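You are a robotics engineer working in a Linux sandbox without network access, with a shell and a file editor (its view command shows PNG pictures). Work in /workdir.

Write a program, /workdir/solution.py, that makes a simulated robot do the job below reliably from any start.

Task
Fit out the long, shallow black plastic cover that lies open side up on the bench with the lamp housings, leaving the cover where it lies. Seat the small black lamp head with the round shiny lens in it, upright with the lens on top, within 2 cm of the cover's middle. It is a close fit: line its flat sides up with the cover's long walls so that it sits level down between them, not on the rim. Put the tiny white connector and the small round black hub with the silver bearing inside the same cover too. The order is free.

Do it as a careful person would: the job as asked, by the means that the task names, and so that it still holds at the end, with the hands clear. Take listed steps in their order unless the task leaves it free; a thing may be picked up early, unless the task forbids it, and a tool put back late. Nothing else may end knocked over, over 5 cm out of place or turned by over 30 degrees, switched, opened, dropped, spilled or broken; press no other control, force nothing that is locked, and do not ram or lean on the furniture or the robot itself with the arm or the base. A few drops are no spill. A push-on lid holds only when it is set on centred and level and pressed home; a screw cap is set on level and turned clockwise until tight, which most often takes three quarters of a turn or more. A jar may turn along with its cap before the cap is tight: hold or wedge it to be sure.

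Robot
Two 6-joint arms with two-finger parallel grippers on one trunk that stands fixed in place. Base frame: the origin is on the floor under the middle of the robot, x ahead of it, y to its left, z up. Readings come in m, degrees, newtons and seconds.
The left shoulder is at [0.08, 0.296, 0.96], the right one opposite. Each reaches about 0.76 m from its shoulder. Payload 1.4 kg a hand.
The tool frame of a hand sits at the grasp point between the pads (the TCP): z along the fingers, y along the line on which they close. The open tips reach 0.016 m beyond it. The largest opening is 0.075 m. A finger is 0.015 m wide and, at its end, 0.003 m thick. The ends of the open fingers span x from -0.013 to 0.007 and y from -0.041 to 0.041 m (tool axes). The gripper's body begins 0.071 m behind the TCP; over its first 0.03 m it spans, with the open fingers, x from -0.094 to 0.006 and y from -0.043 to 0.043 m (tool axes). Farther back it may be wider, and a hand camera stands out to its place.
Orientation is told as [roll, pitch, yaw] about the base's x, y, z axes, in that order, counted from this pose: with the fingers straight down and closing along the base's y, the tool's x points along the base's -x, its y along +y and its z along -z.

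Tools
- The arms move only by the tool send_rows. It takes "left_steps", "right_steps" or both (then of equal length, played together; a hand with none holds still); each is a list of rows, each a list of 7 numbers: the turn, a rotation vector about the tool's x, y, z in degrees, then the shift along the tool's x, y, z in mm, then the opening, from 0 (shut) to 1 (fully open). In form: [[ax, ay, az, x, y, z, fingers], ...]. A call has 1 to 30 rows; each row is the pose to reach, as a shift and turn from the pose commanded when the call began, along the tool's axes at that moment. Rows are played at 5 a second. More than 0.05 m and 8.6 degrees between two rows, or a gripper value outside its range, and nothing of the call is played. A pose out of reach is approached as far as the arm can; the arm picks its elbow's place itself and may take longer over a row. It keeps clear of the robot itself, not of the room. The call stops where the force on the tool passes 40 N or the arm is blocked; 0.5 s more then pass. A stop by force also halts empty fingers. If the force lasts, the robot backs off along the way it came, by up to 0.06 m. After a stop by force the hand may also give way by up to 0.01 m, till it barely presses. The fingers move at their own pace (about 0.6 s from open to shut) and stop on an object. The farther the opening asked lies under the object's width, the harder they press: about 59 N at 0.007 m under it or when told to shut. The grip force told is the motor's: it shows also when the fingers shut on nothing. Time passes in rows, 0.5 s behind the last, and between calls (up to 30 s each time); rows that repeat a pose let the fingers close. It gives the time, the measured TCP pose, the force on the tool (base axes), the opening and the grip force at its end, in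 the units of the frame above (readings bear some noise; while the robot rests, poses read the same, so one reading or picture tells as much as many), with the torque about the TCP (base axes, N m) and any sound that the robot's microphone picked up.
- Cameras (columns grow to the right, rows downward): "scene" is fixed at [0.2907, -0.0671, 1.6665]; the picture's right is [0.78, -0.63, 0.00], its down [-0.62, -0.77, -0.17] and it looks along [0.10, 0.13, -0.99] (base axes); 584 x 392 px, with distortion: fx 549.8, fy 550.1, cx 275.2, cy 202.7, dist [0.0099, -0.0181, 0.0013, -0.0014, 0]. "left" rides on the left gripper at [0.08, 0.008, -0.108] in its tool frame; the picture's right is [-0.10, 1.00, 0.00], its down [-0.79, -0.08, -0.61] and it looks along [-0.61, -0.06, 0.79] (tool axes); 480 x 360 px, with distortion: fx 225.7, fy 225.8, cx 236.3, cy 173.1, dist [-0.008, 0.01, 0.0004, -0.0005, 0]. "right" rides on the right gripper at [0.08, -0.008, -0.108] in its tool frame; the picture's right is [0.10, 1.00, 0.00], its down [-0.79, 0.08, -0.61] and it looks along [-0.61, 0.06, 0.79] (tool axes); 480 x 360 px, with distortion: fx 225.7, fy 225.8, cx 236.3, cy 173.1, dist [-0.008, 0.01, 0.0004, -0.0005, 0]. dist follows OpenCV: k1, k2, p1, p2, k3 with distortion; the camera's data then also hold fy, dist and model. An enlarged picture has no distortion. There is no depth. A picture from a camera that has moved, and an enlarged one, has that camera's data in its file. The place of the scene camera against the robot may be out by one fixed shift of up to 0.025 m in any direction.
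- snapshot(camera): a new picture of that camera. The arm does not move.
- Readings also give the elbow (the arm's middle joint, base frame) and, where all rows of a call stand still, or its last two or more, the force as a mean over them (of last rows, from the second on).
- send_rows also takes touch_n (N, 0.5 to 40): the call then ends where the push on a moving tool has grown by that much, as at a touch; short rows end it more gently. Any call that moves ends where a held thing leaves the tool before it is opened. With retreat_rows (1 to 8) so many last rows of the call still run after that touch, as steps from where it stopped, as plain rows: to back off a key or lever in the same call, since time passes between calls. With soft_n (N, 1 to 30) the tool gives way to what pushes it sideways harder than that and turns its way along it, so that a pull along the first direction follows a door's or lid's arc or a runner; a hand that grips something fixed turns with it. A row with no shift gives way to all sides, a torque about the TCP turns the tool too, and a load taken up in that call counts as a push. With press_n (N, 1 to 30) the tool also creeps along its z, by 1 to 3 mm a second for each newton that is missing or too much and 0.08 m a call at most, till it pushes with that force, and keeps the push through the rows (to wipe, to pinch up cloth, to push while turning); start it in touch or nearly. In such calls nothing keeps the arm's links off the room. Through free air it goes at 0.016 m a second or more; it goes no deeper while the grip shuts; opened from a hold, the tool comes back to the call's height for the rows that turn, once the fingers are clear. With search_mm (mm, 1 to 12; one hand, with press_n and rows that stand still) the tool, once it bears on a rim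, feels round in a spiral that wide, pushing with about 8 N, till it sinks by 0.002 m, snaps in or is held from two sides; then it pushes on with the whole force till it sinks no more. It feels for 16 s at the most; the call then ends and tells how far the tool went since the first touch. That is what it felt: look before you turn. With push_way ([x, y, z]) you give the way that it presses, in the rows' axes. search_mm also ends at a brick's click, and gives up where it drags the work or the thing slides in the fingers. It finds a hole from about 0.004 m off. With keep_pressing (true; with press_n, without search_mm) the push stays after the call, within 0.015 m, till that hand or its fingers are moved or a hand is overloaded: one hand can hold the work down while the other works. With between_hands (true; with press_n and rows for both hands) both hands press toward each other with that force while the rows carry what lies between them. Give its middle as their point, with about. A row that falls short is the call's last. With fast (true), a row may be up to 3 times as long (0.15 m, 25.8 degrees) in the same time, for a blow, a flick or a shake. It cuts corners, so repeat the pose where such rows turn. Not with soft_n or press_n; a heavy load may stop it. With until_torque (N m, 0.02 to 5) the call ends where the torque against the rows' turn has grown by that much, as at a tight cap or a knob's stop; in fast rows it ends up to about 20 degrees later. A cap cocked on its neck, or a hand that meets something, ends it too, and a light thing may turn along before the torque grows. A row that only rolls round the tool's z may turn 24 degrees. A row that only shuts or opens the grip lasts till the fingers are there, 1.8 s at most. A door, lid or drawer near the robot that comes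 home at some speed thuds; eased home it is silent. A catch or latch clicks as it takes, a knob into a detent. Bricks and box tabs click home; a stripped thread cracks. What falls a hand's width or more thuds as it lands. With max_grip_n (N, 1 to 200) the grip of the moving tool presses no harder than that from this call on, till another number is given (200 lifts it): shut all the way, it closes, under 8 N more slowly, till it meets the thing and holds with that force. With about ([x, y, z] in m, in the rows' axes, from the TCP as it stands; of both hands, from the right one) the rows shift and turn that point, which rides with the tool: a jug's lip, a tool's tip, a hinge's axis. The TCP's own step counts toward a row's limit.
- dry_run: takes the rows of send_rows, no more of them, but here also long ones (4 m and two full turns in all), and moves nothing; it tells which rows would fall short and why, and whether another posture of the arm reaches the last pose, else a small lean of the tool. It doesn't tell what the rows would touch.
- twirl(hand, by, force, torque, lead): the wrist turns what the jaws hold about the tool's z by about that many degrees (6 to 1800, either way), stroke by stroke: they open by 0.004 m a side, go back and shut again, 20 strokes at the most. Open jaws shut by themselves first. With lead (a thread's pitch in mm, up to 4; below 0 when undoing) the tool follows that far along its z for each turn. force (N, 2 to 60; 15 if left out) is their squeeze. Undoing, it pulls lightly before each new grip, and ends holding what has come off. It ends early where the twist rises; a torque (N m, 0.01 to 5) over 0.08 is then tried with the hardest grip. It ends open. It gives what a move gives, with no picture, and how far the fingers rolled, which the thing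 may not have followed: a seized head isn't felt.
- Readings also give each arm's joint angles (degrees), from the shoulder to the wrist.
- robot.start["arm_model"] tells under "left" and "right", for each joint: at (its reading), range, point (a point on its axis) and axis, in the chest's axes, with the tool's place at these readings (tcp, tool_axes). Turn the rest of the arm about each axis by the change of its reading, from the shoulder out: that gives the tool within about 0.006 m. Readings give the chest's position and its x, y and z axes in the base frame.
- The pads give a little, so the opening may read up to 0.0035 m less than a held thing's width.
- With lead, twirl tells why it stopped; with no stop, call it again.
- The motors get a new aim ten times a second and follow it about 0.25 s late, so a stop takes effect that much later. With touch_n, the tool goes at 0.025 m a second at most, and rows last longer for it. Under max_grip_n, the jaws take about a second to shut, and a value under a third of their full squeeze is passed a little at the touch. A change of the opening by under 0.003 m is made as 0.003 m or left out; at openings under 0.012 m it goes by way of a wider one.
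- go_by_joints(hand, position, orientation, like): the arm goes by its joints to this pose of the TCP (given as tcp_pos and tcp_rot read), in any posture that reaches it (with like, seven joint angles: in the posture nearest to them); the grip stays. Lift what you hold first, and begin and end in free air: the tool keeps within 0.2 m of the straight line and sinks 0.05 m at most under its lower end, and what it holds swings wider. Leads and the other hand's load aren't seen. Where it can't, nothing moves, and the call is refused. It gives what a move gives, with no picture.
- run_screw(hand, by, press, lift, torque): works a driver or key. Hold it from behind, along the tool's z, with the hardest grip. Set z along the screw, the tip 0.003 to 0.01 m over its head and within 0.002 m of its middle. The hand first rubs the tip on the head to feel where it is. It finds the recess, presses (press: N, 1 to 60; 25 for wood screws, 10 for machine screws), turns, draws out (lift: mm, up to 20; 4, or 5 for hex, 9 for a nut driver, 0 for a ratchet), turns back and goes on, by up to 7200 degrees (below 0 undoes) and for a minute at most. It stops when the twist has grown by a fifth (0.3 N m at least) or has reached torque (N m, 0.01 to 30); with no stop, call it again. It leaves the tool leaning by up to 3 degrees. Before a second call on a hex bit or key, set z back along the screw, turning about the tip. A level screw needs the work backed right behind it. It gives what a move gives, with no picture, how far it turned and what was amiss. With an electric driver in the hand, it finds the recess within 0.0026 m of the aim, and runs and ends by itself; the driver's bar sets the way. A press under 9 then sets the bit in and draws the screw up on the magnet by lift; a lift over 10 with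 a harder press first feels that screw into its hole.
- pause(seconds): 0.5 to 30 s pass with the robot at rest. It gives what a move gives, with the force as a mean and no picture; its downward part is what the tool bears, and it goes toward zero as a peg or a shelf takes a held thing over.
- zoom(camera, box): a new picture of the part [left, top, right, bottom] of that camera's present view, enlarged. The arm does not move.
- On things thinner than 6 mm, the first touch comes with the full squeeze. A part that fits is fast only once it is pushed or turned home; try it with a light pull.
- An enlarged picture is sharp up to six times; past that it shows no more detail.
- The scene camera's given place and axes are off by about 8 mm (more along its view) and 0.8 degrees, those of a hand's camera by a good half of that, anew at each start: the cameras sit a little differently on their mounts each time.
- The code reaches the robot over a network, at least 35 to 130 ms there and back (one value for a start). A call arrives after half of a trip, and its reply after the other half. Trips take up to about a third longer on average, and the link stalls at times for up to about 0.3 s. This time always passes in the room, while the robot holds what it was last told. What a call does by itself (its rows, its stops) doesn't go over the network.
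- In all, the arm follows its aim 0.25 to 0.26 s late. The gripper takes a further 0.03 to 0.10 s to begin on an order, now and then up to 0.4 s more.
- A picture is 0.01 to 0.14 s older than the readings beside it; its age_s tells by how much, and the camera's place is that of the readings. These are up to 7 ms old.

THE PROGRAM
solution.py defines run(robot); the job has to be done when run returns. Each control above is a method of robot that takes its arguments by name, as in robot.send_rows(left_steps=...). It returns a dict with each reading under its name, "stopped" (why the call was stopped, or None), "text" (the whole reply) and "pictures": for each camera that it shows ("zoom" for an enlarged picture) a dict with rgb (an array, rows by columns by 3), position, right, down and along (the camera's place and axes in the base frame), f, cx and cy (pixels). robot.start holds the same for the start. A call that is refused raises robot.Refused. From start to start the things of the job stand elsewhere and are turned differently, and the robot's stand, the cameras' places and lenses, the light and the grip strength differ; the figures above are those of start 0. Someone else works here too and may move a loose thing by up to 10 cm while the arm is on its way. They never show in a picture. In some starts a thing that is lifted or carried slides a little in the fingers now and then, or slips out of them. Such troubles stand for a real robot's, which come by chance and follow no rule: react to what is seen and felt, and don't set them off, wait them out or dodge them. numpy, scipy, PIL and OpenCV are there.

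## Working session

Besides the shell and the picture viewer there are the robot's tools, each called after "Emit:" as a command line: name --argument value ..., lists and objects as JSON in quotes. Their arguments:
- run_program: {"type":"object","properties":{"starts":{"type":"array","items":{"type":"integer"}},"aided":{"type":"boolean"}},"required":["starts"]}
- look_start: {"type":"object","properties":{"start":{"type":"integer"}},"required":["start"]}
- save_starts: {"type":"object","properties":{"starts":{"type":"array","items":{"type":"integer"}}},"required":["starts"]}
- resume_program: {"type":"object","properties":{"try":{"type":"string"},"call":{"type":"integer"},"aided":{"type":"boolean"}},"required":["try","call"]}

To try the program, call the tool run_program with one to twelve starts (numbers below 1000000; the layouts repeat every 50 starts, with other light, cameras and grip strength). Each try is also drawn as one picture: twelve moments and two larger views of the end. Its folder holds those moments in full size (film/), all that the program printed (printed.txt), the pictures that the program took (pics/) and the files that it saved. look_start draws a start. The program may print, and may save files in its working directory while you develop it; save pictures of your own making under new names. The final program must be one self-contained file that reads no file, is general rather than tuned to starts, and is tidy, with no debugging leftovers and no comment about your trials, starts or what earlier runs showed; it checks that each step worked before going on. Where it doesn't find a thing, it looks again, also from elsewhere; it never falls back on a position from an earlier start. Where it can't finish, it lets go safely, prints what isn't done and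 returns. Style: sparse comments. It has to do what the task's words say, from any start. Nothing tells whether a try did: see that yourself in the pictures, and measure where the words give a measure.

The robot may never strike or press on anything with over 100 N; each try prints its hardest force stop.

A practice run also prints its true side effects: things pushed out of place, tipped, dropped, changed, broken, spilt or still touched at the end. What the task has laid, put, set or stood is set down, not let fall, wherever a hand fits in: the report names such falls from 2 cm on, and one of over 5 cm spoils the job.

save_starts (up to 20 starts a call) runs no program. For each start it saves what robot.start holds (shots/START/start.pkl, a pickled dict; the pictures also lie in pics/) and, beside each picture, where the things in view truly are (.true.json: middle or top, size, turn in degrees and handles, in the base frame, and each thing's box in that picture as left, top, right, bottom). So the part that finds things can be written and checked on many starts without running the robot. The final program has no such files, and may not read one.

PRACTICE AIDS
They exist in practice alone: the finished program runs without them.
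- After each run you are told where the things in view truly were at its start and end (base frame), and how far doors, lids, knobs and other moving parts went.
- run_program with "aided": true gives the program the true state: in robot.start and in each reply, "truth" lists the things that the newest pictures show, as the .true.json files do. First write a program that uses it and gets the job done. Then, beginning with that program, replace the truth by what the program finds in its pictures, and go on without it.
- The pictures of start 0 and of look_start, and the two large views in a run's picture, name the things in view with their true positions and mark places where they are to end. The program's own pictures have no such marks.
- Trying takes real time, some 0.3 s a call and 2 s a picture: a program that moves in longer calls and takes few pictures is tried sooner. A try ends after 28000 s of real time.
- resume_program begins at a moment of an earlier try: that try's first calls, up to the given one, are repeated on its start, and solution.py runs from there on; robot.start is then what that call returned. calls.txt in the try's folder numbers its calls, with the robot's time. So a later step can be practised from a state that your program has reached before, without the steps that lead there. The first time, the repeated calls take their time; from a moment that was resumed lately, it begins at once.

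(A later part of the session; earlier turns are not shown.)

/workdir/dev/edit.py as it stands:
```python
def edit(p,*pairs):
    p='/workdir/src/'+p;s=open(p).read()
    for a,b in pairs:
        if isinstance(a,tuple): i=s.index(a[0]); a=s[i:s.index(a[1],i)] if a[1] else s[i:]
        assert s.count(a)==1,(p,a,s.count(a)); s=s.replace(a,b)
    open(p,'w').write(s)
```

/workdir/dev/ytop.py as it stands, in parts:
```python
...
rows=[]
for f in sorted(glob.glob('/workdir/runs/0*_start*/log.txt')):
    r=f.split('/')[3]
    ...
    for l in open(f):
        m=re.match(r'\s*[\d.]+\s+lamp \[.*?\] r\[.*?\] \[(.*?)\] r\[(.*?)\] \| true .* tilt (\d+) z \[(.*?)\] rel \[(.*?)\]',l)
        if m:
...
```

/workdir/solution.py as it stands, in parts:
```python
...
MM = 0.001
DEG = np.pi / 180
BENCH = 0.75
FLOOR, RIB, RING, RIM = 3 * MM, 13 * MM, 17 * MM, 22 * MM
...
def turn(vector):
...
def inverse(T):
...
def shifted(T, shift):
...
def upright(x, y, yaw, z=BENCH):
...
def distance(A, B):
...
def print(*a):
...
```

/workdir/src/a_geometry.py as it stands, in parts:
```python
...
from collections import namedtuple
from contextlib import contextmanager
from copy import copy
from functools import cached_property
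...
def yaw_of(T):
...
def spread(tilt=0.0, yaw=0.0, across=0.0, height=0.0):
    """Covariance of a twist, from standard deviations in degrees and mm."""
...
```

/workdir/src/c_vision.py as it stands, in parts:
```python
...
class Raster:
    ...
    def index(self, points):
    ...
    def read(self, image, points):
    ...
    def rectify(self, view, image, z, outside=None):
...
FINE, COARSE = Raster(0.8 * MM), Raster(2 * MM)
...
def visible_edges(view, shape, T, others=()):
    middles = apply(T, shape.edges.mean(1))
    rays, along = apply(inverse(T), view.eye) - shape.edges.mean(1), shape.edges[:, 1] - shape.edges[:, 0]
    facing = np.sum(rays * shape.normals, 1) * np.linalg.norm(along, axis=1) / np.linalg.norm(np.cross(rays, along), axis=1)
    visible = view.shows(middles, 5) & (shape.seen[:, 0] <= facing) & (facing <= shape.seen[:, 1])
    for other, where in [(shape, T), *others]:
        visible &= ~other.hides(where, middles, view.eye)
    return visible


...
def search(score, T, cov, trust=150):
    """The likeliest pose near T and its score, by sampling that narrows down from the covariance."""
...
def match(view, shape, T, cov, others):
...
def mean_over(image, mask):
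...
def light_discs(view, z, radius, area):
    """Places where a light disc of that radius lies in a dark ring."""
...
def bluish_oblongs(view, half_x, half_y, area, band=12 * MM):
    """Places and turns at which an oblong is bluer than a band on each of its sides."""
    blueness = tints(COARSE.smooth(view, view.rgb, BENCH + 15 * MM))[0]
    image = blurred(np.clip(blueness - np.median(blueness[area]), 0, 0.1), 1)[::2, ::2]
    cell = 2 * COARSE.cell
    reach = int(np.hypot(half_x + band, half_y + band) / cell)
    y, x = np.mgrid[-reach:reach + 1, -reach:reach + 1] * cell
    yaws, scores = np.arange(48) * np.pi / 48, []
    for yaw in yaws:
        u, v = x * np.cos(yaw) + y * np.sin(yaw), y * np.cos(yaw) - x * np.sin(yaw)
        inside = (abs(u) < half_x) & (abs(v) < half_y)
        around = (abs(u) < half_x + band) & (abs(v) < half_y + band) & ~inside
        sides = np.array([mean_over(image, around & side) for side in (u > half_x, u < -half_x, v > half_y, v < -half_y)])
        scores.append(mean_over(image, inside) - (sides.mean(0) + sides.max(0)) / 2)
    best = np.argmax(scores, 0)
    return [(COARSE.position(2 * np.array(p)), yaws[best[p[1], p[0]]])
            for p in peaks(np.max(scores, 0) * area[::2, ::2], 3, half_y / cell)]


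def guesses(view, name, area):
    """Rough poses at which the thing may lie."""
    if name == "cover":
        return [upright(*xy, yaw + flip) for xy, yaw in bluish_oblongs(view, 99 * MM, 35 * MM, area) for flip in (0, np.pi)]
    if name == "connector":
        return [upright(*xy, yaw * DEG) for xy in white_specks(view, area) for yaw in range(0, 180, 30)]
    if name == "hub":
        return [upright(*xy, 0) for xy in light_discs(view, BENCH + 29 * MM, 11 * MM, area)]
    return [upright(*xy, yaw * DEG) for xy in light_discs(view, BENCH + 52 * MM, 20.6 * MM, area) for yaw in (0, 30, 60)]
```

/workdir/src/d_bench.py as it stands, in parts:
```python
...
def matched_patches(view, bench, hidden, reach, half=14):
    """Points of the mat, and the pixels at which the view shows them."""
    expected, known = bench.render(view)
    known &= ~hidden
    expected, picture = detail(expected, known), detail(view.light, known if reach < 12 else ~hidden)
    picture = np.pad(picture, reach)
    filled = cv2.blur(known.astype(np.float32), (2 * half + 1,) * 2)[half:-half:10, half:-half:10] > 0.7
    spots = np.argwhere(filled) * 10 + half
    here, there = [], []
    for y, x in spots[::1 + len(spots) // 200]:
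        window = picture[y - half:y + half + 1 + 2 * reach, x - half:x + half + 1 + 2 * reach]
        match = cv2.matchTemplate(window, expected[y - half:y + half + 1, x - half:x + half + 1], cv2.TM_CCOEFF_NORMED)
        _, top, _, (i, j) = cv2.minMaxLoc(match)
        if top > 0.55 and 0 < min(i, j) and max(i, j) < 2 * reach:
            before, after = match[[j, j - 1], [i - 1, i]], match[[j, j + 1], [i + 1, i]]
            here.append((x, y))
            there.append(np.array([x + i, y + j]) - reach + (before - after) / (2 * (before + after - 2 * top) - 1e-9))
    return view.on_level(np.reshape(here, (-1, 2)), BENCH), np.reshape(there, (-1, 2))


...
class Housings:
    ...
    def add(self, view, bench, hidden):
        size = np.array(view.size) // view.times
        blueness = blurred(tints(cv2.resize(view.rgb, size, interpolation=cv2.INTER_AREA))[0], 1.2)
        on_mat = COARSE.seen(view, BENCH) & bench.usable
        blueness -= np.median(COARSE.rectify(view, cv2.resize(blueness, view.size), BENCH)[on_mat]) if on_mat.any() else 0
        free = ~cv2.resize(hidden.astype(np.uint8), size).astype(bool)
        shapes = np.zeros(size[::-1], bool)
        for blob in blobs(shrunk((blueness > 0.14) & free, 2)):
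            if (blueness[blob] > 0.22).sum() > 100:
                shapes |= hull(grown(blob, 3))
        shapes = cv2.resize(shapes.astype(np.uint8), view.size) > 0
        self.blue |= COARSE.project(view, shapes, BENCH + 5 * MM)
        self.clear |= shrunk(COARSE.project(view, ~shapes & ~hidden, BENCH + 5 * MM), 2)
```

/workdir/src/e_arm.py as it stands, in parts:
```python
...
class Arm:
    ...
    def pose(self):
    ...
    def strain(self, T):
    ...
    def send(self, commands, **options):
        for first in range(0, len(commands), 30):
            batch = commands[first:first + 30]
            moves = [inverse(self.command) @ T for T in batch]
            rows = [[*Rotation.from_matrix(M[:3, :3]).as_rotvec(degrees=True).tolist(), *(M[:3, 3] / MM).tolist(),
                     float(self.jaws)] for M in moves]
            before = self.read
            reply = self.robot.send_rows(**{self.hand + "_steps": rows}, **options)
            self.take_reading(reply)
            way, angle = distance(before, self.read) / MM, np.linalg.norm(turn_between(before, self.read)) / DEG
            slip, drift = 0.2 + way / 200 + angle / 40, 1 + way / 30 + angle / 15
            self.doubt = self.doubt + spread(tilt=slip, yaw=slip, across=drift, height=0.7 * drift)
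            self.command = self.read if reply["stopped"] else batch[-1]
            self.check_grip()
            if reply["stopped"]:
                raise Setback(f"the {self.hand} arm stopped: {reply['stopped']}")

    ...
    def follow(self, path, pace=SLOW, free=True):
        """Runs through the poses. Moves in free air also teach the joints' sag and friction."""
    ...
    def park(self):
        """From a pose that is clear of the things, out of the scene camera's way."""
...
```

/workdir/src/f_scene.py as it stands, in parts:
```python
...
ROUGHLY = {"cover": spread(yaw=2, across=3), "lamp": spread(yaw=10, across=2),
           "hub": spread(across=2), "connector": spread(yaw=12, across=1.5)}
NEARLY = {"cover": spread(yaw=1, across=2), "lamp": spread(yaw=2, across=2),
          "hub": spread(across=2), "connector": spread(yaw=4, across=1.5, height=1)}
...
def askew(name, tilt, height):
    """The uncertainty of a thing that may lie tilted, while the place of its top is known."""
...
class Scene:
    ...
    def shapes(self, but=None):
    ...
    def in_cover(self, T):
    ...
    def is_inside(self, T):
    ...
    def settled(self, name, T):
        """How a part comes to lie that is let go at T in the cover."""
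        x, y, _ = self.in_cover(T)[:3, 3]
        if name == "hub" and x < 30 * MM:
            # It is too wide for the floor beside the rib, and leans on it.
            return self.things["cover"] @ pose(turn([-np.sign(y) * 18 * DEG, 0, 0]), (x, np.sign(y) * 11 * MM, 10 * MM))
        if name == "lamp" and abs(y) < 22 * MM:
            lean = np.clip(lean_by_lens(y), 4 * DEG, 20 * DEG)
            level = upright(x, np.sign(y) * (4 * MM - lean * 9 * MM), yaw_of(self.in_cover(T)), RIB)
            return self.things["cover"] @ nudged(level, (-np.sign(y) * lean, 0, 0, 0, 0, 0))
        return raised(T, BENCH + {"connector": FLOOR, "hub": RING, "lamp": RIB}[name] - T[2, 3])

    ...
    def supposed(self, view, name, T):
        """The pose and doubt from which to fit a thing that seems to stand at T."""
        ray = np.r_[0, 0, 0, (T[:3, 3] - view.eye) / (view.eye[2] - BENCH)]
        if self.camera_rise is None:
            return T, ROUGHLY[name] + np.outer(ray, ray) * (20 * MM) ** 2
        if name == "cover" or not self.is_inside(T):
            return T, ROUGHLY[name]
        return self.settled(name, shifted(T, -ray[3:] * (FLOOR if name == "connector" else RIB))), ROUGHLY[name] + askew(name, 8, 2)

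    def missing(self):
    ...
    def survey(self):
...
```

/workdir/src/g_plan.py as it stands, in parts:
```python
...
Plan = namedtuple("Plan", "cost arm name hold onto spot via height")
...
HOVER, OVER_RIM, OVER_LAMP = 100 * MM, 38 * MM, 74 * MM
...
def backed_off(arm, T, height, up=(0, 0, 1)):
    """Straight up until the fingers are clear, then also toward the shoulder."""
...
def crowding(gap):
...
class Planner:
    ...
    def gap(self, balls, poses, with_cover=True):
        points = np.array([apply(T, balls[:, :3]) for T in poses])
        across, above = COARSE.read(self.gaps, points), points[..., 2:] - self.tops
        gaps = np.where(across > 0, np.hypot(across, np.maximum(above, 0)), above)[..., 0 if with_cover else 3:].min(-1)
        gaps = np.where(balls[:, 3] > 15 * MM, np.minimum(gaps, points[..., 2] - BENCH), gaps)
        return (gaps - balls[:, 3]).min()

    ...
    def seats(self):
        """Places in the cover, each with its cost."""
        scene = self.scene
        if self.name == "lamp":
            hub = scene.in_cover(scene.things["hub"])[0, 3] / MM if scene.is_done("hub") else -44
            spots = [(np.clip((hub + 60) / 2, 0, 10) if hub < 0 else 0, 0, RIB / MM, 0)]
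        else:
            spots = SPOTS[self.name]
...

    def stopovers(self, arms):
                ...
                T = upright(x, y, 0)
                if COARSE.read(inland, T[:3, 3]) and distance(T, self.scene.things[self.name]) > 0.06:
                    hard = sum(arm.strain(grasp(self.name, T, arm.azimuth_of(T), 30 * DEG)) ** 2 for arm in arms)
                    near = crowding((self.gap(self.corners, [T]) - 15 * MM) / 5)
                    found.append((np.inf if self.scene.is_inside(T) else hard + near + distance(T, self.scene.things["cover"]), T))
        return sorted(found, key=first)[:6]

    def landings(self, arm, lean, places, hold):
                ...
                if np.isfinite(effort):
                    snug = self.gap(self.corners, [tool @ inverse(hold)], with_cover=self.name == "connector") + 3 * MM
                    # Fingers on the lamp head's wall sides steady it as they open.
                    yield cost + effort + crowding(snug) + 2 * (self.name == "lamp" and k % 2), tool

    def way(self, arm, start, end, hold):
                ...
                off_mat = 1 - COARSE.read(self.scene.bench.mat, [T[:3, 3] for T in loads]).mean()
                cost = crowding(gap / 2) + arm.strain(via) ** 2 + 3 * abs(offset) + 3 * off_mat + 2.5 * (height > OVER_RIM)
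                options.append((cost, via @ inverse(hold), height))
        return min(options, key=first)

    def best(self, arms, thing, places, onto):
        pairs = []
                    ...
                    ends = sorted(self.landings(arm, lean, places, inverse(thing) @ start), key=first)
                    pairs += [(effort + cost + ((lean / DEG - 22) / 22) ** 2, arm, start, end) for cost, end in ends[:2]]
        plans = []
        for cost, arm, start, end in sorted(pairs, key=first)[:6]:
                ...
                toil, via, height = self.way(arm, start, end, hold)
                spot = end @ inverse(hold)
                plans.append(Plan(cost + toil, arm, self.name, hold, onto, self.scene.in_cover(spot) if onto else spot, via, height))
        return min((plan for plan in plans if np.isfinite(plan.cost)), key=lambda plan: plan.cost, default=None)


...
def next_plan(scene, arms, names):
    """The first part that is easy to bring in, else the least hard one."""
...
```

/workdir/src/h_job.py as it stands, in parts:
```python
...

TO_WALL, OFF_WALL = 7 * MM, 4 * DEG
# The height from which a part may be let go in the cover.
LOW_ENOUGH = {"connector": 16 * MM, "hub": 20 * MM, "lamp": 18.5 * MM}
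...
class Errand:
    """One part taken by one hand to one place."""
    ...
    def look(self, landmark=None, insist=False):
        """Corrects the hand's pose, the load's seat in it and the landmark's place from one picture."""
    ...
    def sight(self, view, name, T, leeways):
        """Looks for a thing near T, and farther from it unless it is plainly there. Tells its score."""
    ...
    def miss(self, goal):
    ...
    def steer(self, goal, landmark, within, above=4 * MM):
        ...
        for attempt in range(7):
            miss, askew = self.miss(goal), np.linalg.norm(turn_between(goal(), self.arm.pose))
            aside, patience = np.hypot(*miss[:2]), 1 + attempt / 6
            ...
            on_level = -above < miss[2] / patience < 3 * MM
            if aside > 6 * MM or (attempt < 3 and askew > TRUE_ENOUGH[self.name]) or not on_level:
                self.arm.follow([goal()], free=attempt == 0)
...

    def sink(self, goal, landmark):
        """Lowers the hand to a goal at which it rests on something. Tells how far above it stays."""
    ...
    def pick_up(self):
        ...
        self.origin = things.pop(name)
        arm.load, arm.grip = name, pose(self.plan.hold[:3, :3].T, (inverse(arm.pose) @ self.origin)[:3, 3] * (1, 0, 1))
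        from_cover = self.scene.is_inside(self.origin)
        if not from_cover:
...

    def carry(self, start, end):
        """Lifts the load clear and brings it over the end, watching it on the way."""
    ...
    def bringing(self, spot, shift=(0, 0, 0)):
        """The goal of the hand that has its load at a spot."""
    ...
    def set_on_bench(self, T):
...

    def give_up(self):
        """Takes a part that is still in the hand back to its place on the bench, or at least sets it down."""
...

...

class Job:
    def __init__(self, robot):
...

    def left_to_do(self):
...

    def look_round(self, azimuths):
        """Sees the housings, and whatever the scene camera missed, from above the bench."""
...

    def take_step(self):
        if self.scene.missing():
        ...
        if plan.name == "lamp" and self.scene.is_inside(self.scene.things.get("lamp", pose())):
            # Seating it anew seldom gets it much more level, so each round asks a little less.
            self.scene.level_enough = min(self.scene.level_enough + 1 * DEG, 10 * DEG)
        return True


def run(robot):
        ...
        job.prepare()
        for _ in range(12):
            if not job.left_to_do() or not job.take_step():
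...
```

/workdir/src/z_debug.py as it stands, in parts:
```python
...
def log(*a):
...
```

View /workdir/runs/028_start7/film.png

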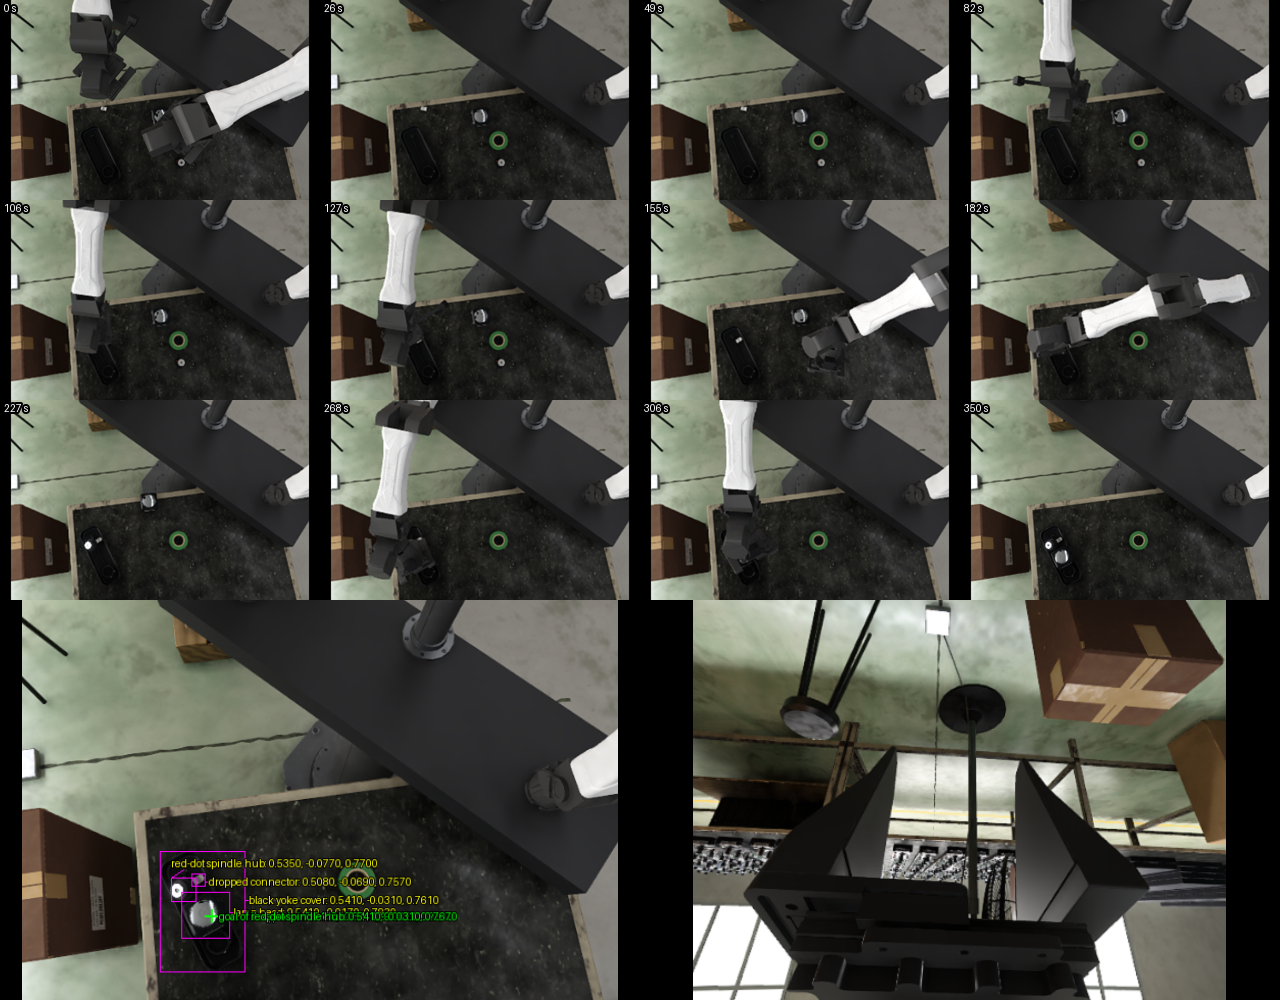

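```bash
cd /workdir; cat > /tmp/e1.py <<'EOF'
import sys; sys.path.append('dev')
from edit import edit
edit('b_shapes.py' if False else 'c_vision.py',
("""    facing = np.sum(rays * shape.normals, 1) * np.linalg.norm(along, axis=1) / np.linalg.norm(np.cross(rays, along), axis=1)
""","""    along = along / np.linalg.norm(along, axis=1, keepdims=True)
    facing = np.sum(rays * shape.normals, 1) / np.linalg.norm(np.cross(rays, along), axis=1)
"""),
("""        sides = np.array([mean_over(image, around & side) for side in (u > half_x, u < -half_x, v > half_y, v < -half_y)])
""","""        bands = u > half_x, u < -half_x, v > half_y, v < -half_y
        sides = np.array([mean_over(image, around & side) for side in bands])
"""),
("""        return [upright(*xy, yaw + flip) for xy, yaw in bluish_oblongs(view, 99 * MM, 35 * MM, area) for flip in (0, np.pi)]
""","""        oblongs = bluish_oblongs(view, 99 * MM, 35 * MM, area)
        return [upright(*xy, yaw + flip) for xy, yaw in oblongs for flip in (0, np.pi)]
"""),
("""    return [upright(*xy, yaw * DEG) for xy in light_discs(view, BENCH + 52 * MM, 20.6 * MM, area) for yaw in (0, 30, 60)]
""","""    lenses = light_discs(view, BENCH + 52 * MM, 20.6 * MM, area)
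    return [upright(*xy, yaw * DEG) for xy in lenses for yaw in (0, 30, 60)]
"""))
edit('d_bench.py',
("""        match = cv2.matchTemplate(window, expected[y - half:y + half + 1, x - half:x + half + 1], cv2.TM_CCOEFF_NORMED)
        _, top, _, (i, j) = cv2.minMaxLoc(match)
""","""        patch = expected[y - half:y + half + 1, x - half:x + half + 1]
        likeness = cv2.matchTemplate(window, patch, cv2.TM_CCOEFF_NORMED)
        _, top, _, (i, j) = cv2.minMaxLoc(likeness)
"""),
("before, after = match[[j, j - 1], [i - 1, i]], match[[j, j + 1], [i + 1, i]]","before, after = likeness[[j, j - 1], [i - 1, i]], likeness[[j, j + 1], [i + 1, i]]"),
("""            there.append(np.array([x + i, y + j]) - reach + (before - after) / (2 * (before + after - 2 * top) - 1e-9))
""","""            fraction = (before - after) / (2 * (before + after - 2 * top) - 1e-9)
            there.append(np.array([x + i, y + j]) - reach + fraction)
"""),
("""        blueness -= np.median(COARSE.rectify(view, cv2.resize(blueness, view.size), BENCH)[on_mat]) if on_mat.any() else 0
""","""        if on_mat.any():
            blueness -= np.median(COARSE.rectify(view, cv2.resize(blueness, view.size), BENCH)[on_mat])
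"""))
edit('e_arm.py',
("""        for first in range(0, len(commands), 30):
            batch = commands[first:first + 30]
""","""        for k in range(0, len(commands), 30):
            batch = commands[k:k + 30]
"""))
edit('f_scene.py',
("""            return self.things["cover"] @ pose(turn([-np.sign(y) * 18 * DEG, 0, 0]), (x, np.sign(y) * 11 * MM, 10 * MM))
""","""            leaning = turn([-np.sign(y) * 18 * DEG, 0, 0])
            return self.things["cover"] @ pose(leaning, (x, np.sign(y) * 11 * MM, 10 * MM))
"""),
("""        return self.settled(name, shifted(T, -ray[3:] * (FLOOR if name == "connector" else RIB))), ROUGHLY[name] + askew(name, 8, 2)
""","""        higher = shifted(T, -ray[3:] * (FLOOR if name == "connector" else RIB))
        return self.settled(name, higher), ROUGHLY[name] + askew(name, 8, 2)
"""))
edit('g_plan.py',
("spots = [(np.clip((hub + 60) / 2, 0, 10) if hub < 0 else 0, 0, RIB / MM, 0)]","# Midway between the hub and the ring on the cover's floor.\n            spots = [(np.clip((hub + 58) / 2, 0, 10) if hub < 0 else 0, 0, RIB / MM, 0)]"),
("""        gaps = np.where(across > 0, np.hypot(across, np.maximum(above, 0)), above)[..., 0 if with_cover else 3:].min(-1)
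""","""        gaps = np.where(across > 0, np.hypot(across, np.maximum(above, 0)), above)
        gaps = gaps[..., 0 if with_cover else 3:].min(-1)
"""),
("""                if COARSE.read(inland, T[:3, 3]) and distance(T, self.scene.things[self.name]) > 0.06:
""","""                elsewhere = distance(T, self.scene.things[self.name]) > 0.06 and not self.scene.is_inside(T)
                if elsewhere and COARSE.read(inland, T[:3, 3]):
"""),
("""                    found.append((np.inf if self.scene.is_inside(T) else hard + near + distance(T, self.scene.things["cover"]), T))
""","""                    found.append((hard + near + distance(T, self.scene.things["cover"]), T))
"""),
("""                    snug = self.gap(self.corners, [tool @ inverse(hold)], with_cover=self.name == "connector") + 3 * MM
                    # Fingers on the lamp head's wall sides steady it as they open.
                    yield cost + effort + crowding(snug) + 2 * (self.name == "lamp" and k % 2), tool
""","""                    snug = self.gap(self.corners, [tool @ inverse(hold)], with_cover=self.name == "connector")
                    # Fingers on the lamp head's wall sides steady it as they open.
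                    yield cost + effort + crowding(snug + 3 * MM) + 2 * (self.name == "lamp" and k % 2), tool
"""),
("""                cost = crowding(gap / 2) + arm.strain(via) ** 2 + 3 * abs(offset) + 3 * off_mat + 2.5 * (height > OVER_RIM)
                options.append((cost, via @ inverse(hold), height))
""","""                detour = 3 * abs(offset) + 3 * off_mat + 2.5 * (height > OVER_RIM)
                options.append((crowding(gap / 2) + arm.strain(via) ** 2 + detour, via @ inverse(hold), height))
"""),
("""                    pairs += [(effort + cost + ((lean / DEG - 22) / 22) ** 2, arm, start, end) for cost, end in ends[:2]]
""","""                    effort += (lean / (22 * DEG) - 1) ** 2
                    pairs += [(effort + cost, arm, start, end) for cost, end in ends[:2]]
"""),
("""                spot = end @ inverse(hold)
                plans.append(Plan(cost + toil, arm, self.name, hold, onto, self.scene.in_cover(spot) if onto else spot, via, height))
""","""                spot = (self.scene.in_cover(end) if onto else end) @ inverse(hold)
                plans.append(Plan(cost + toil, arm, self.name, hold, onto, spot, via, height))
"""))
edit('h_job.py',
("miss, askew = self.miss(goal), np.linalg","miss, twist = self.miss(goal), np.linalg"),
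("attempt < 3 and askew > TRUE","attempt < 3 and twist > TRUE"),
("""        arm.load, arm.grip = name, pose(self.plan.hold[:3, :3].T, (inverse(arm.pose) @ self.origin)[:3, 3] * (1, 0, 1))
""","""        seat = (inverse(arm.pose) @ self.origin)[:3, 3] * (1, 0, 1)
        arm.load, arm.grip = name, pose(self.plan.hold[:3, :3].T, seat)
"""),
("            # Seating it anew seldom gets it much more level, so each round asks a little less.\n","            # It cannot be quite level on the rib, so each round asks for a little less.\n"),
("for _ in range(12):","for _ in range(16):"))
EOF
python /tmp/e1.py; ./build.sh final; awk 'length>120{print FILENAME": "FNR": "length}' solution.py; python -m pyflakes solution.py 2>&1 | head; python - <<'EOF'
import re,ast,collections
s=open('/workdir/solution.py').read()
t=ast.parse(s)
names=[]
for n in ast.walk(t):
    if isinstance(n,(ast.FunctionDef,ast.ClassDef)): names.append(n.name)
for n in t.body:
    if isinstance(n,ast.Assign):
        for x in ast.walk(n.targets[0]):
            if isinstance(x,ast.Name): names.append(x.id)
for n in ast.walk(t):
    if isinstance(n,ast.Attribute) and isinstance(n.ctx,ast.Store): names.append(n.attr)
print([n for n in set(names) if len(re.findall(r'\b'+n+r'\b',s))<2])
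EOF
```

```text
1612 solution.py
python3.13: No module named pyflakes
[]
```

```bash
cd /workdir; cat > /tmp/e2.py <<'EOF'
import sys; sys.path.append('dev')
from edit import edit
edit('a_geometry.py',("from contextlib import contextmanager\n",""))
s=open('src/h_job.py').read()
i=s.index("    def give_up(self):"); j=s.index("class Job:")
s=s[:i]+'''    def take_home(self):
        home = upright(*self.scene.homes[self.name][:2, 3], yaw_of(self.origin))
        self.carry(self.arm.pose @ self.arm.grip, home)
        self.set_on_bench(home)

    def lower(self):
        here = self.arm.pose @ self.arm.grip
        self.sink(self.bringing(lambda: here, (0, 0, BENCH - here[2, 3])), None)

    def give_up(self):
        """Takes a part that is still in the hand back to its place on the bench, or at least sets it down."""
        arm = self.arm
        self.scene.mishaps.append(self.aim)
        at_home = arm.load and self.name in self.scene.homes and succeeds(arm.robot, self.take_home)
        if arm.load and not at_home:
            succeeds(arm.robot, self.lower)
        if arm.load:
            succeeds(arm.robot, self.let_go)

    def withdraw(self):
        arm, scene, name = self.arm, self.scene, self.name
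        if arm.pose[2, 3] < BENCH + 0.1:
            arm.follow([backed_off(arm, arm.pose, height) for height in (45 * MM, 70 * MM)])
            if name in scene.things and self.origin is not None and scene.is_inside(scene.things[name]):
                scene.things[name] = scene.settled(name, scene.things[name])
                leeways = [NEARLY[name] + spread(tilt=k, across=k, height=k / 2) for k in (3, 7)]
                self.sight(arm.look(scene.bench, scene.shapes()), name, scene.things[name], leeways)
        arm.park()


def succeeds(robot, action, tries=1):
    """Tells whether the action went through, and prints why where it did not."""
    for _ in range(tries):
        try:
            action()
            return True
        except (Setback, robot.Refused, ValueError, cv2.error) as trouble:
            print(trouble)
    return False


'''+s[j:]
i=s.index("    def take_step(self):")
s=s[:i]+'''    def choose(self):
        if self.scene.missing():
            succeeds(self.robot, lambda: self.look_round((-15, 10, 35, 55)), tries=2)
        names = [name for name in self.left_to_do() if name in self.scene.things]
        return next_plan(self.scene, self.arms, names) if "cover" in self.scene.things else None

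    def work(self):
        robot, scene = self.robot, self.scene
        for _ in range(MOST_ERRANDS):
            plan = self.left_to_do() and self.choose()
            if not plan:
                return
            errand = Errand(scene, plan)
            if not succeeds(robot, errand.run):
                errand.give_up()
            succeeds(robot, errand.withdraw, tries=3)
            scene.survey()
            if plan.name == "lamp" and scene.is_inside(scene.things.get("lamp", pose())):
                # It cannot be quite level on the rib, so each round asks for a little less.
                scene.level_enough = min(scene.level_enough + 1 * DEG, 10 * DEG)


def run(robot):
    job = Job(robot)
    if succeeds(robot, job.prepare, tries=2):
        succeeds(robot, job.work, tries=2)
    print("not done: " + ", ".join(job.left_to_do()) if job.left_to_do() else "done")
'''
s=s.replace("TO_WALL, OFF_WALL = 7 * MM, 4 * DEG\n","MOST_ERRANDS = 16\nTO_WALL, OFF_WALL = 7 * MM, 4 * DEG\n")
open('src/h_job.py','w').write(s)
EOF
python /tmp/e2.py; ./build.sh; cat > dev/sm.sh <<'EOF'
#!/bin/bash
# summary of runs: sm.sh 016
for d in /workdir/runs/$1_start*; do python - $d <<'PY'
import sys,re
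d=sys.argv[1]; out=[]; end=[]
for l in open(d+'/log.txt'):
    w=l.split()
    if len(w)<2: continue
    if w[1]=='PLAN': out.append('%s/%s%s(%s)'%(w[2][:3],w[3][0],'' if 'cover' in w else '>relay',w[5]))
    elif w[1]=='LETGO' and w[2]=='lamp':
        m=re.search(r'tilt (\d+)',l); out.append('t'+(m.group(1) if m else '?'))
    elif w[1] in('PRINT','STOPPED','SOUND') and w[2]!='done': out.append('[%s %s]'%(w[0],' '.join(w[2:])[:70]))
    elif w[1]=='END' and w[2]!='cover' and 'tilt' in l:
        end.append(w[2][:3]+' '+re.sub(r'\s+',' ',l[l.index('tilt'):]).replace('[ ','[').replace(' ]',']').replace('. ',' ').replace('.]',']').strip())
    elif 'Error' in l: out.append(l.strip())
print(d.split('/')[-1],' '.join(out)); print('     ',' | '.join(end))
PY
done
EOF
dev/sm.sh 028 | head -8
```

```text
1710 solution.py
028_start11 con/r(2.6) hub/r(1.6) lam/r(0.9) t3
      con tilt 0 z [4 10] rel [-49.1 13 7] | hub tilt 17 z [3 38] rel [-43.7 -14.7 20] | lam tilt 5 z [10 71] rel [8.7 5.4 41]
028_start14 con/r(2.6) hub/r(1.4) [141.6 the hub is not where it was] hub/l(2.2) lam/l(0.8) t8 lam/l(1.0) t4
      con tilt 0 z [4 10] rel [-48.9 18.7 7] | hub tilt 18 z [3 38] rel [-45.8 -14 20] | lam tilt 4 z [11 71] rel [3 5.6 41]
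028_start17 con/r(1.6) hub/l(2.2) lam/r(1.0) t6
      con tilt 0 z [4 10] rel [-48.2 -13.8 7] | hub tilt 17 z [2 39] rel [-41.8 13.5 20] | lam tilt 6 z [10 71] rel [6.8 -6 41]
028_start18 con/r(3.4) hub/r(0.8) lam/r(0.9) t8 lam/r(0.8) t4
      con tilt 0 z [4 10] rel [-49.3 -17.8 7] | hub tilt 17 z [2 38] rel [-45.8 14.4 20] | lam tilt 4 z [11 70] rel [7.3 4.2 41]Exception ignored on flushing sys.stdout:
BrokenPipeError: [Errno 32] Broken pipe
Exception ignored on flushing sys.stdout:
BrokenPipeError: [Errno 32] Broken pipe
Exception ignored on flushing sys.stdout:
BrokenPipeError: [Errno 32] Broken pipe
Exception ignored on flushing sys.stdout:
BrokenPipeError: [Errno 32] Broken pipe
Exception ignored on flushing sys.stdout:
BrokenPipeError: [Errno 32] Broken pipe
Exception ignored on flushing sys.stdout:
BrokenPipeError: [Errno 32] Broken pipe
Exception ignored on flushing sys.stdout:
BrokenPipeError: [Errno 32] Broken pipe
Exception ignored on flushing sys.stdout:
BrokenPipeError: [Errno 32] Broken pipe
```

Emit:
run_program --starts '[23,24,26,27,28,30,33,35,38,39,10,57]' --aided true

```text
start 23: the program ran to its end; ended at 252 s after 227 calls; force stops 0; side effects: none; picture: runs/029_start23/film.png
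truly, at the start (base frame, m): lamp head middle [0.308, 0.101, 0.778], turned 20.0 degrees; black yoke cover middle [0.541, 0.008, 0.761], turned 59.0 degrees; dropped connector middle [0.41, 0.015, 0.753], turned 150.0 degrees; red-dot spindle hub middle [0.506, 0.296, 0.761], turned -98.0 degrees; insulating tape middle [0.347, 0.219, 0.759], turned 45.0 degrees; red-dot hub bearing middle [0.506, 0.296, 0.775], slid to 0.0 (shut 0.0, open 0.007); black lamp housing middle [0.678, 0.202, 0.845], turned 31.0 degrees
truly, at the end (base frame, m): lamp head middle [0.541, 0.018, 0.791], turned -31.0 degrees; black yoke cover middle [0.541, 0.008, 0.761], turned 59.0 degrees; dropped connector middle [0.502, -0.026, 0.757], turned 151.0 degrees; red-dot spindle hub middle [0.531, -0.036, 0.77], turned -107.0 degrees; insulating tape middle [0.347, 0.219, 0.759], turned 45.0 degrees
truly, parts that move: red-dot hub bearing slides from 0 (shut) to 7 (open) mm: 0 at the start, 0 to 0 on the way, 0 at the end
251 done

start 24: the program ran to its end; ended at 257 s after 225 calls; force stops 0; side effects: none; picture: runs/029_start24/film.png
truly, at the start (base frame, m): lamp head middle [0.491, 0.001, 0.778], turned 171.0 degrees; black yoke cover middle [0.369, -0.132, 0.761], turned -74.0 degrees; dropped connector middle [0.375, 0.101, 0.753], turned -4.0 degrees; red-dot spindle hub middle [0.584, 0.133, 0.761], turned -10.0 degrees; insulating tape middle [0.45, 0.16, 0.759], turned 0.0 degrees; red-dot hub bearing middle [0.584, 0.133, 0.775], slid to 0.0 (shut 0.0, open 0.007); black lamp housing middle [0.672, -0.086, 0.845], turned -14.0 degrees
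truly, at the end (base frame, m): lamp head middle [0.377, -0.14, 0.791], turned 105.0 degrees; black yoke cover middle [0.37, -0.132, 0.761], turned -74.0 degrees; dropped connector middle [0.34, -0.091, 0.757], turned 8.0 degrees; red-dot spindle hub middle [0.371, -0.086, 0.77], turned 1.0 degrees
truly, parts that move: red-dot hub bearing slides from 0 (shut) to 7 (open) mm: 0 at the start, 0 to 0 on the way, 0 at the end
256 done

start 26: the program ran to its end; ended at 239 s after 220 calls; force stops 0; side effects: none; picture: runs/029_start26/film.png
truly, at the start (base frame, m): lamp head middle [0.375, 0.032, 0.778], turned 160.0 degrees; black yoke cover middle [0.525, -0.139, 0.761], turned 50.0 degrees; dropped connector middle [0.343, -0.026, 0.753], turned 48.0 degrees; red-dot spindle hub middle [0.424, 0.127, 0.761], turned -24.0 degrees; insulating tape middle [0.347, 0.148, 0.759], turned 45.0 degrees; red-dot hub bearing middle [0.424, 0.127, 0.775], slid to 0.0 (shut 0.0, open 0.007); black lamp housing middle [0.678, 0.131, 0.845], turned 31.0 degrees
truly, at the end (base frame, m): lamp head middle [0.523, -0.131, 0.791], turned 140.0 degrees; black yoke cover middle [0.524, -0.138, 0.761], turned 50.0 degrees; dropped connector middle [0.479, -0.164, 0.757], turned -42.0 degrees; red-dot spindle hub middle [0.507, -0.181, 0.77], turned -91.0 degrees; insulating tape middle [0.347, 0.148, 0.759], turned 45.0 degrees
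truly, parts that move: red-dot hub bearing slides from 0 (shut) to 7 (open) mm: 0 at the start, 0 to 0 on the way, 0 at the end
238 done

start 27: the program ran to its end; ended at 337 s after 322 calls; force stops 0; side effects: none; picture: runs/029_start27/film.png
truly, at the start (base frame, m): lamp head middle [0.458, 0.069, 0.778], turned -150.0 degrees; black yoke cover middle [0.498, -0.061, 0.761], turned 23.0 degrees; dropped connector middle [0.364, -0.025, 0.753], turned 164.0 degrees; red-dot spindle hub middle [0.366, 0.173, 0.761], turned 122.0 degrees; red-dot hub bearing middle [0.366, 0.173, 0.775], slid to 0.0 (shut 0.0, open 0.007); insulating tape middle [0.276, 0.148, 0.759], turned 45.0 degrees; black lamp housing middle [0.607, 0.131, 0.845], turned 31.0 degrees
truly, at the end (base frame, m): lamp head middle [0.507, -0.071, 0.791], turned -155.0 degrees; black yoke cover middle [0.502, -0.068, 0.761], turned 25.0 degrees; dropped connector middle [0.449, -0.074, 0.757], turned -72.0 degrees; red-dot spindle hub middle [0.465, -0.1, 0.77], turned 156.0 degrees; black lamp housing middle [0.524, 0.529, 0.845], turned 55.0 degrees; insulating tape middle [0.276, 0.148, 0.759], turned 45.0 degrees
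truly, parts that move: red-dot hub bearing slides from 0 (shut) to 7 (open) mm: 0 at the start, 0 to 0 on the way, 0 at the end
336 done

start 28: the program ran to its end; ended at 328 s after 307 calls; force stops 0; side effects: none; picture: runs/029_start28/film.png
truly, at the start (base frame, m): lamp head middle [0.325, 0.006, 0.778], turned -73.0 degrees; black yoke cover middle [0.511, -0.088, 0.761], turned 48.0 degrees; dropped connector middle [0.391, -0.06, 0.753], turned 37.0 degrees; red-dot spindle hub middle [0.487, 0.082, 0.761], turned 139.0 degrees; insulating tape middle [0.347, 0.148, 0.759], turned 45.0 degrees; red-dot hub bearing middle [0.487, 0.082, 0.775], slid to 0.0 (shut 0.0, open 0.007); black lamp housing middle [0.678, 0.131, 0.845], turned 31.0 degrees
truly, at the end (base frame, m): lamp head middle [0.513, -0.076, 0.791], turned -132.0 degrees; black yoke cover middle [0.51, -0.087, 0.761], turned 48.0 degrees; dropped connector middle [0.463, -0.112, 0.757], turned -34.0 degrees; red-dot spindle hub middle [0.491, -0.129, 0.771], turned 72.0 degrees; black lamp housing middle [0.595, 0.529, 0.845], turned 55.0 degrees; insulating tape middle [0.347, 0.148, 0.759], turned 45.0 degrees
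truly, parts that move: red-dot hub bearing slides from 0 (shut) to 7 (open) mm: 0 at the start, 0 to 0 on the way, 0 at the end
326 done

start 30: the program ran to its end; ended at 300 s after 287 calls; force stops 0; side effects: none; picture: runs/029_start30/film.png
truly, at the start (base frame, m): lamp head middle [0.431, 0.075, 0.778], turned 153.0 degrees; black yoke cover middle [0.506, -0.062, 0.761], turned -158.0 degrees; dropped connector middle [0.38, -0.018, 0.753], turned 143.0 degrees; red-dot spindle hub middle [0.496, 0.257, 0.761], turned -138.0 degrees; insulating tape middle [0.382, 0.184, 0.759], turned 45.0 degrees; red-dot hub bearing middle [0.496, 0.257, 0.775], slid to 0.0 (shut 0.0, open 0.007); black lamp housing middle [0.63, 0.564, 0.845], turned 55.0 degrees
truly, at the end (base frame, m): lamp head middle [0.499, -0.06, 0.791], turned 112.0 degrees; black yoke cover middle [0.506, -0.062, 0.761], turned -158.0 degrees; dropped connector middle [0.547, -0.032, 0.757], turned 110.0 degrees; red-dot spindle hub middle [0.553, -0.059, 0.77], turned -105.0 degrees; black lamp housing middle [0.63, 0.564, 0.845], turned 55.0 degrees; insulating tape middle [0.382, 0.184, 0.759], turned 45.0 degrees
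truly, parts that move: red-dot hub bearing slides from 0 (shut) to 7 (open) mm: 0 at the start, 0 to 0 on the way, 0 at the end
299 done

start 33: the program ran to its end; ended at 379 s after 349 calls; force stops 0; side effects: none; picture: runs/029_start33/film.png
truly, at the start (base frame, m): lamp head middle [0.394, 0.067, 0.778], turned 29.0 degrees; black yoke cover middle [0.511, -0.099, 0.761], turned -22.0 degrees; dropped connector middle [0.316, 0.05, 0.753], turned 66.0 degrees; red-dot spindle hub middle [0.467, 0.149, 0.761], turned 176.0 degrees; insulating tape middle [0.347, 0.148, 0.759], turned 45.0 degrees; red-dot hub bearing middle [0.467, 0.149, 0.775], slid to 0.0 (shut 0.0, open 0.007); black lamp housing middle [0.678, 0.131, 0.845], turned 31.0 degrees
truly, at the end (base frame, m): lamp head middle [0.516, -0.11, 0.791], turned -23.0 degrees; black yoke cover middle [0.51, -0.101, 0.761], turned -23.0 degrees; dropped connector middle [0.458, -0.099, 0.757], turned 69.0 degrees; red-dot spindle hub middle [0.475, -0.071, 0.77], turned 161.0 degrees
truly, parts that move: red-dot hub bearing slides from 0 (shut) to 7 (open) mm: 0 at the start, 0 to 0 on the way, 0 at the end
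378 done

start 35: the program ran to its end; ended at 269 s after 228 calls; force stops 0; side effects: none; picture: runs/029_start35/film.png
truly, at the start (base frame, m): lamp head middle [0.314, 0.068, 0.778], turned -156.0 degrees; black yoke cover middle [0.565, -0.097, 0.761], turned -147.0 degrees; dropped connector middle [0.394, -0.064, 0.753], turned 122.0 degrees; red-dot spindle hub middle [0.526, 0.113, 0.761], turned 153.0 degrees; insulating tape middle [0.347, 0.148, 0.759], turned 45.0 degrees; red-dot hub bearing middle [0.526, 0.113, 0.775], slid to 0.0 (shut 0.0, open 0.007); black lamp housing middle [0.678, 0.131, 0.845], turned 31.0 degrees
truly, at the end (base frame, m): lamp head middle [0.556, -0.095, 0.791], turned 123.0 degrees; black yoke cover middle [0.565, -0.096, 0.761], turned -147.0 degrees; dropped connector middle [0.534, -0.097, 0.757], turned -38.0 degrees; red-dot spindle hub middle [0.593, -0.062, 0.77], turned 91.0 degrees; insulating tape middle [0.347, 0.148, 0.759], turned 45.0 degrees
truly, parts that move: red-dot hub bearing slides from 0 (shut) to 7 (open) mm: 0 at the start, 0 to 0 on the way, 0 at the end
268 done

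start 38: the program ran to its end; ended at 240 s after 213 calls; force stops 0; side effects: none; picture: runs/029_start38/film.png
truly, at the start (base frame, m): lamp head middle [0.331, 0.02, 0.778], turned -24.0 degrees; black yoke cover middle [0.5, 0.029, 0.761], turned 46.0 degrees; dropped connector middle [0.409, 0.047, 0.753], turned -160.0 degrees; red-dot spindle hub middle [0.46, 0.111, 0.761], turned -91.0 degrees; insulating tape middle [0.347, 0.148, 0.759], turned 45.0 degrees; red-dot hub bearing middle [0.46, 0.111, 0.775], slid to 0.0 (shut 0.0, open 0.007); black lamp housing middle [0.678, 0.131, 0.845], turned 31.0 degrees
truly, at the end (base frame, m): lamp head middle [0.5, 0.037, 0.791], turned -43.0 degrees; black yoke cover middle [0.5, 0.029, 0.761], turned 47.0 degrees; dropped connector middle [0.455, 0.005, 0.757], turned 142.0 degrees; red-dot spindle hub middle [0.479, -0.013, 0.77], turned -74.0 degrees; black lamp housing middle [0.595, 0.529, 0.845], turned 55.0 degrees
truly, parts that move: red-dot hub bearing slides from 0 (shut) to 7 (open) mm: 0 at the start, 0 to 0 on the way, 0 at the end
240 done

start 39: the program ran to its end; ended at 239 s after 224 calls; force stops 0; side effects: none; picture: runs/029_start39/film.png
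truly, at the start (base frame, m): lamp head middle [0.387, -0.031, 0.778], turned -175.0 degrees; black yoke cover middle [0.512, 0.021, 0.761], turned 110.0 degrees; dropped connector middle [0.328, -0.061, 0.752], turned 175.0 degrees; red-dot spindle hub middle [0.525, 0.237, 0.761], turned 17.0 degrees; insulating tape middle [0.347, 0.148, 0.759], turned 45.0 degrees; red-dot hub bearing middle [0.525, 0.237, 0.775], slid to 0.0 (shut 0.0, open 0.007); black lamp housing middle [0.678, 0.131, 0.845], turned 31.0 degrees; black lamp housing middle [0.595, 0.529, 0.845], turned 55.0 degrees
truly, at the end (base frame, m): lamp head middle [0.504, 0.025, 0.791], turned -159.0 degrees; black yoke cover middle [0.512, 0.021, 0.761], turned 110.0 degrees; dropped connector middle [0.507, -0.032, 0.757], turned -163.0 degrees; red-dot spindle hub middle [0.54, -0.015, 0.77], turned 56.0 degrees
truly, parts that move: red-dot hub bearing slides from 0 (shut) to 7 (open) mm: 0 at the start, 0 to 0 on the way, 0 at the end
238 done

start 10: the program ran to its end; ended at 283 s after 259 calls; force stops 0; side effects: none; picture: runs/029_start10/film.png
truly, at the start (base frame, m): lamp head middle [0.451, 0.075, 0.778], turned -25.0 degrees; black yoke cover middle [0.535, -0.064, 0.761], turned 98.0 degrees; dropped connector middle [0.338, -0.07, 0.752], turned -131.0 degrees; red-dot spindle hub middle [0.479, 0.168, 0.761], turned 166.0 degrees; insulating tape middle [0.347, 0.148, 0.759], turned 45.0 degrees; red-dot hub bearing middle [0.479, 0.168, 0.775], slid to 0.0 (shut 0.0, open 0.007); black lamp housing middle [0.678, 0.131, 0.845], turned 31.0 degrees
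truly, at the end (base frame, m): lamp head middle [0.528, -0.06, 0.791], turned -82.0 degrees; black yoke cover middle [0.534, -0.064, 0.761], turned 98.0 degrees; dropped connector middle [0.528, -0.114, 0.757], turned -173.0 degrees; red-dot spindle hub middle [0.554, -0.105, 0.77], turned 136.0 degrees; black lamp housing middle [0.595, 0.529, 0.845], turned 55.0 degrees; insulating tape middle [0.347, 0.148, 0.759], turned 45.0 degrees
truly, parts that move: red-dot hub bearing slides from 0 (shut) to 7 (open) mm: 0 at the start, 0 to 0 on the way, 0 at the end
150 the hub is not where it was
283 done

start 57: the program ran to its end; ended at 258 s after 226 calls; force stops 0; side effects: none; picture: runs/029_start57/film.png
truly, at the start (base frame, m): lamp head middle [0.321, 0.052, 0.778], turned 136.0 degrees; black yoke cover middle [0.542, -0.032, 0.761], turned 65.0 degrees; dropped connector middle [0.413, -0.125, 0.753], turned -65.0 degrees; red-dot spindle hub middle [0.401, 0.197, 0.761], turned 17.0 degrees; insulating tape middle [0.347, 0.148, 0.759], turned 45.0 degrees; red-dot hub bearing middle [0.401, 0.197, 0.775], slid to 0.0 (shut 0.0, open 0.007); black lamp housing middle [0.678, 0.131, 0.845], turned 31.0 degrees
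truly, at the end (base frame, m): lamp head middle [0.538, -0.023, 0.791], turned 156.0 degrees; black yoke cover middle [0.54, -0.031, 0.761], turned 66.0 degrees; dropped connector middle [0.539, -0.082, 0.757], turned 160.0 degrees; red-dot spindle hub middle [0.509, -0.066, 0.77], turned -53.0 degrees; black lamp housing middle [0.595, 0.529, 0.845], turned 55.0 degrees; insulating tape middle [0.347, 0.148, 0.759], turned 45.0 degrees
truly, parts that move: red-dot hub bearing slides from 0 (shut) to 7 (open) mm: 0 at the start, 0 to 0 on the way, 0 at the end
257 done
```

```bash
cd /workdir; dev/sm.sh 029
```

```text
029_start10 con/r(2.1) hub/r(3.2) [150.5 the hub is not where it was] hub/r(2.6) lam/l(2.4) t2
      con tilt 0 z [4 10] rel [-48.7 12.9 7] | hub tilt 17 z [1 39] rel [-43.4 -14.1 20] | lam tilt 2 z [12 70] rel [4.8 5.4 41]
029_start23 con/r(1.6) hub/l(1.1) lam/r(2.0) t4
      con tilt 0 z [4 10] rel [-49.2 15.9 7] | hub tilt 18 z [2 38] rel [-42.9 -14.1 20] | lam tilt 4 z [11 71] rel [8.6 5.2 41]
029_start24 con/l(2.4) hub/l(2.4) lam/l(2.0) t2
      con tilt 0 z [4 10] rel [-47.7 -17.5 7] | hub tilt 18 z [2 38] rel [-43.9 13.6 20] | lam tilt 2 z [12 70] rel [9.6 4.5 41]
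029_start26 con/r(3.5) hub/r(1.8) lam/r(0.9) t6
      con tilt 0 z [4 10] rel [-48.8 17.8 7] | hub tilt 17 z [1 39] rel [-43.9 -14.6 20] | lam tilt 6 z [10 71] rel [4.7 5.3 41]
029_start27 con/r(1.7) hub/r(2.6) lam/r(1.4) t6 lam/r(1.2) t6
      con tilt 0 z [4 10] rel [-50.6 17 7] | hub tilt 17 z [1 39] rel [-47.1 -13.4 20] | lam tilt 6 z [10 71] rel [3.3 -4.8 41]
029_start28 con/r(1.8) hub/r(1.5) lam/r(1.0) t4 lam/r(0.8) t3
      con tilt 0 z [4 10] rel [-50 18.2 7] | hub tilt 18 z [2 39] rel [-43.9 -14 21] | lam tilt 3 z [11 70] rel [10.2 5.1 41]
029_start30 con/l(3.5) hub/l(4.5) lam/r(1.1) t5 lam/r(1.1) t3
      con tilt 0 z [4 10] rel [-49.3 -12.5 7] | hub tilt 17 z [2 39] rel [-44.7 14.8 20] | lam tilt 3 z [11 70] rel [5.7 -4.5 41]
029_start33 con/r(2.1) hub/l(1.4) hub/r(1.7) lam/r(2.7) t5 lam/r(1.9) t7
      con tilt 0 z [4 10] rel [-48.6 -18.5 7] | hub tilt 17 z [4 37] rel [-43.9 13.9 20] | lam tilt 7 z [9 72] rel [9 -5.9 41]
029_start35 con/r(5.2) hub/r(1.7) lam/r(1.3) t2
      con tilt 0 z [4 10] rel [26.5 -16 7] | hub tilt 17 z [2 39] rel [-42 -13.3 20] | lam tilt 5 z [11 71] rel [7 -5.7 41]
029_start38 con/l(1.2) hub/l(0.8) lam/r(1.1) t3
      con tilt 0 z [4 10] rel [-48.2 16.5 7] | hub tilt 17 z [2 39] rel [-45 -13.3 20] | lam tilt 3 z [11 70] rel [5.9 5.5 41]
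029_start39 con/r(5.0) hub/l(1.5) lam/l(1.0) t7
      con tilt 0 z [4 10] rel [-48.1 22.8 7] | hub tilt 17 z [2 39] rel [-43.4 -14 20] | lam tilt 7 z [9 72] rel [6.5 6.1 41]
029_start57 con/r(2.1) hub/l(1.7) lam/r(1.6) t4
      con tilt 0 z [4 10] rel [-47 -19.8 7] | hub tilt 17 z [2 39] rel [-44.6 14.1 20] | lam tilt 4 z [11 71] rel [6.5 5.1 41]
```

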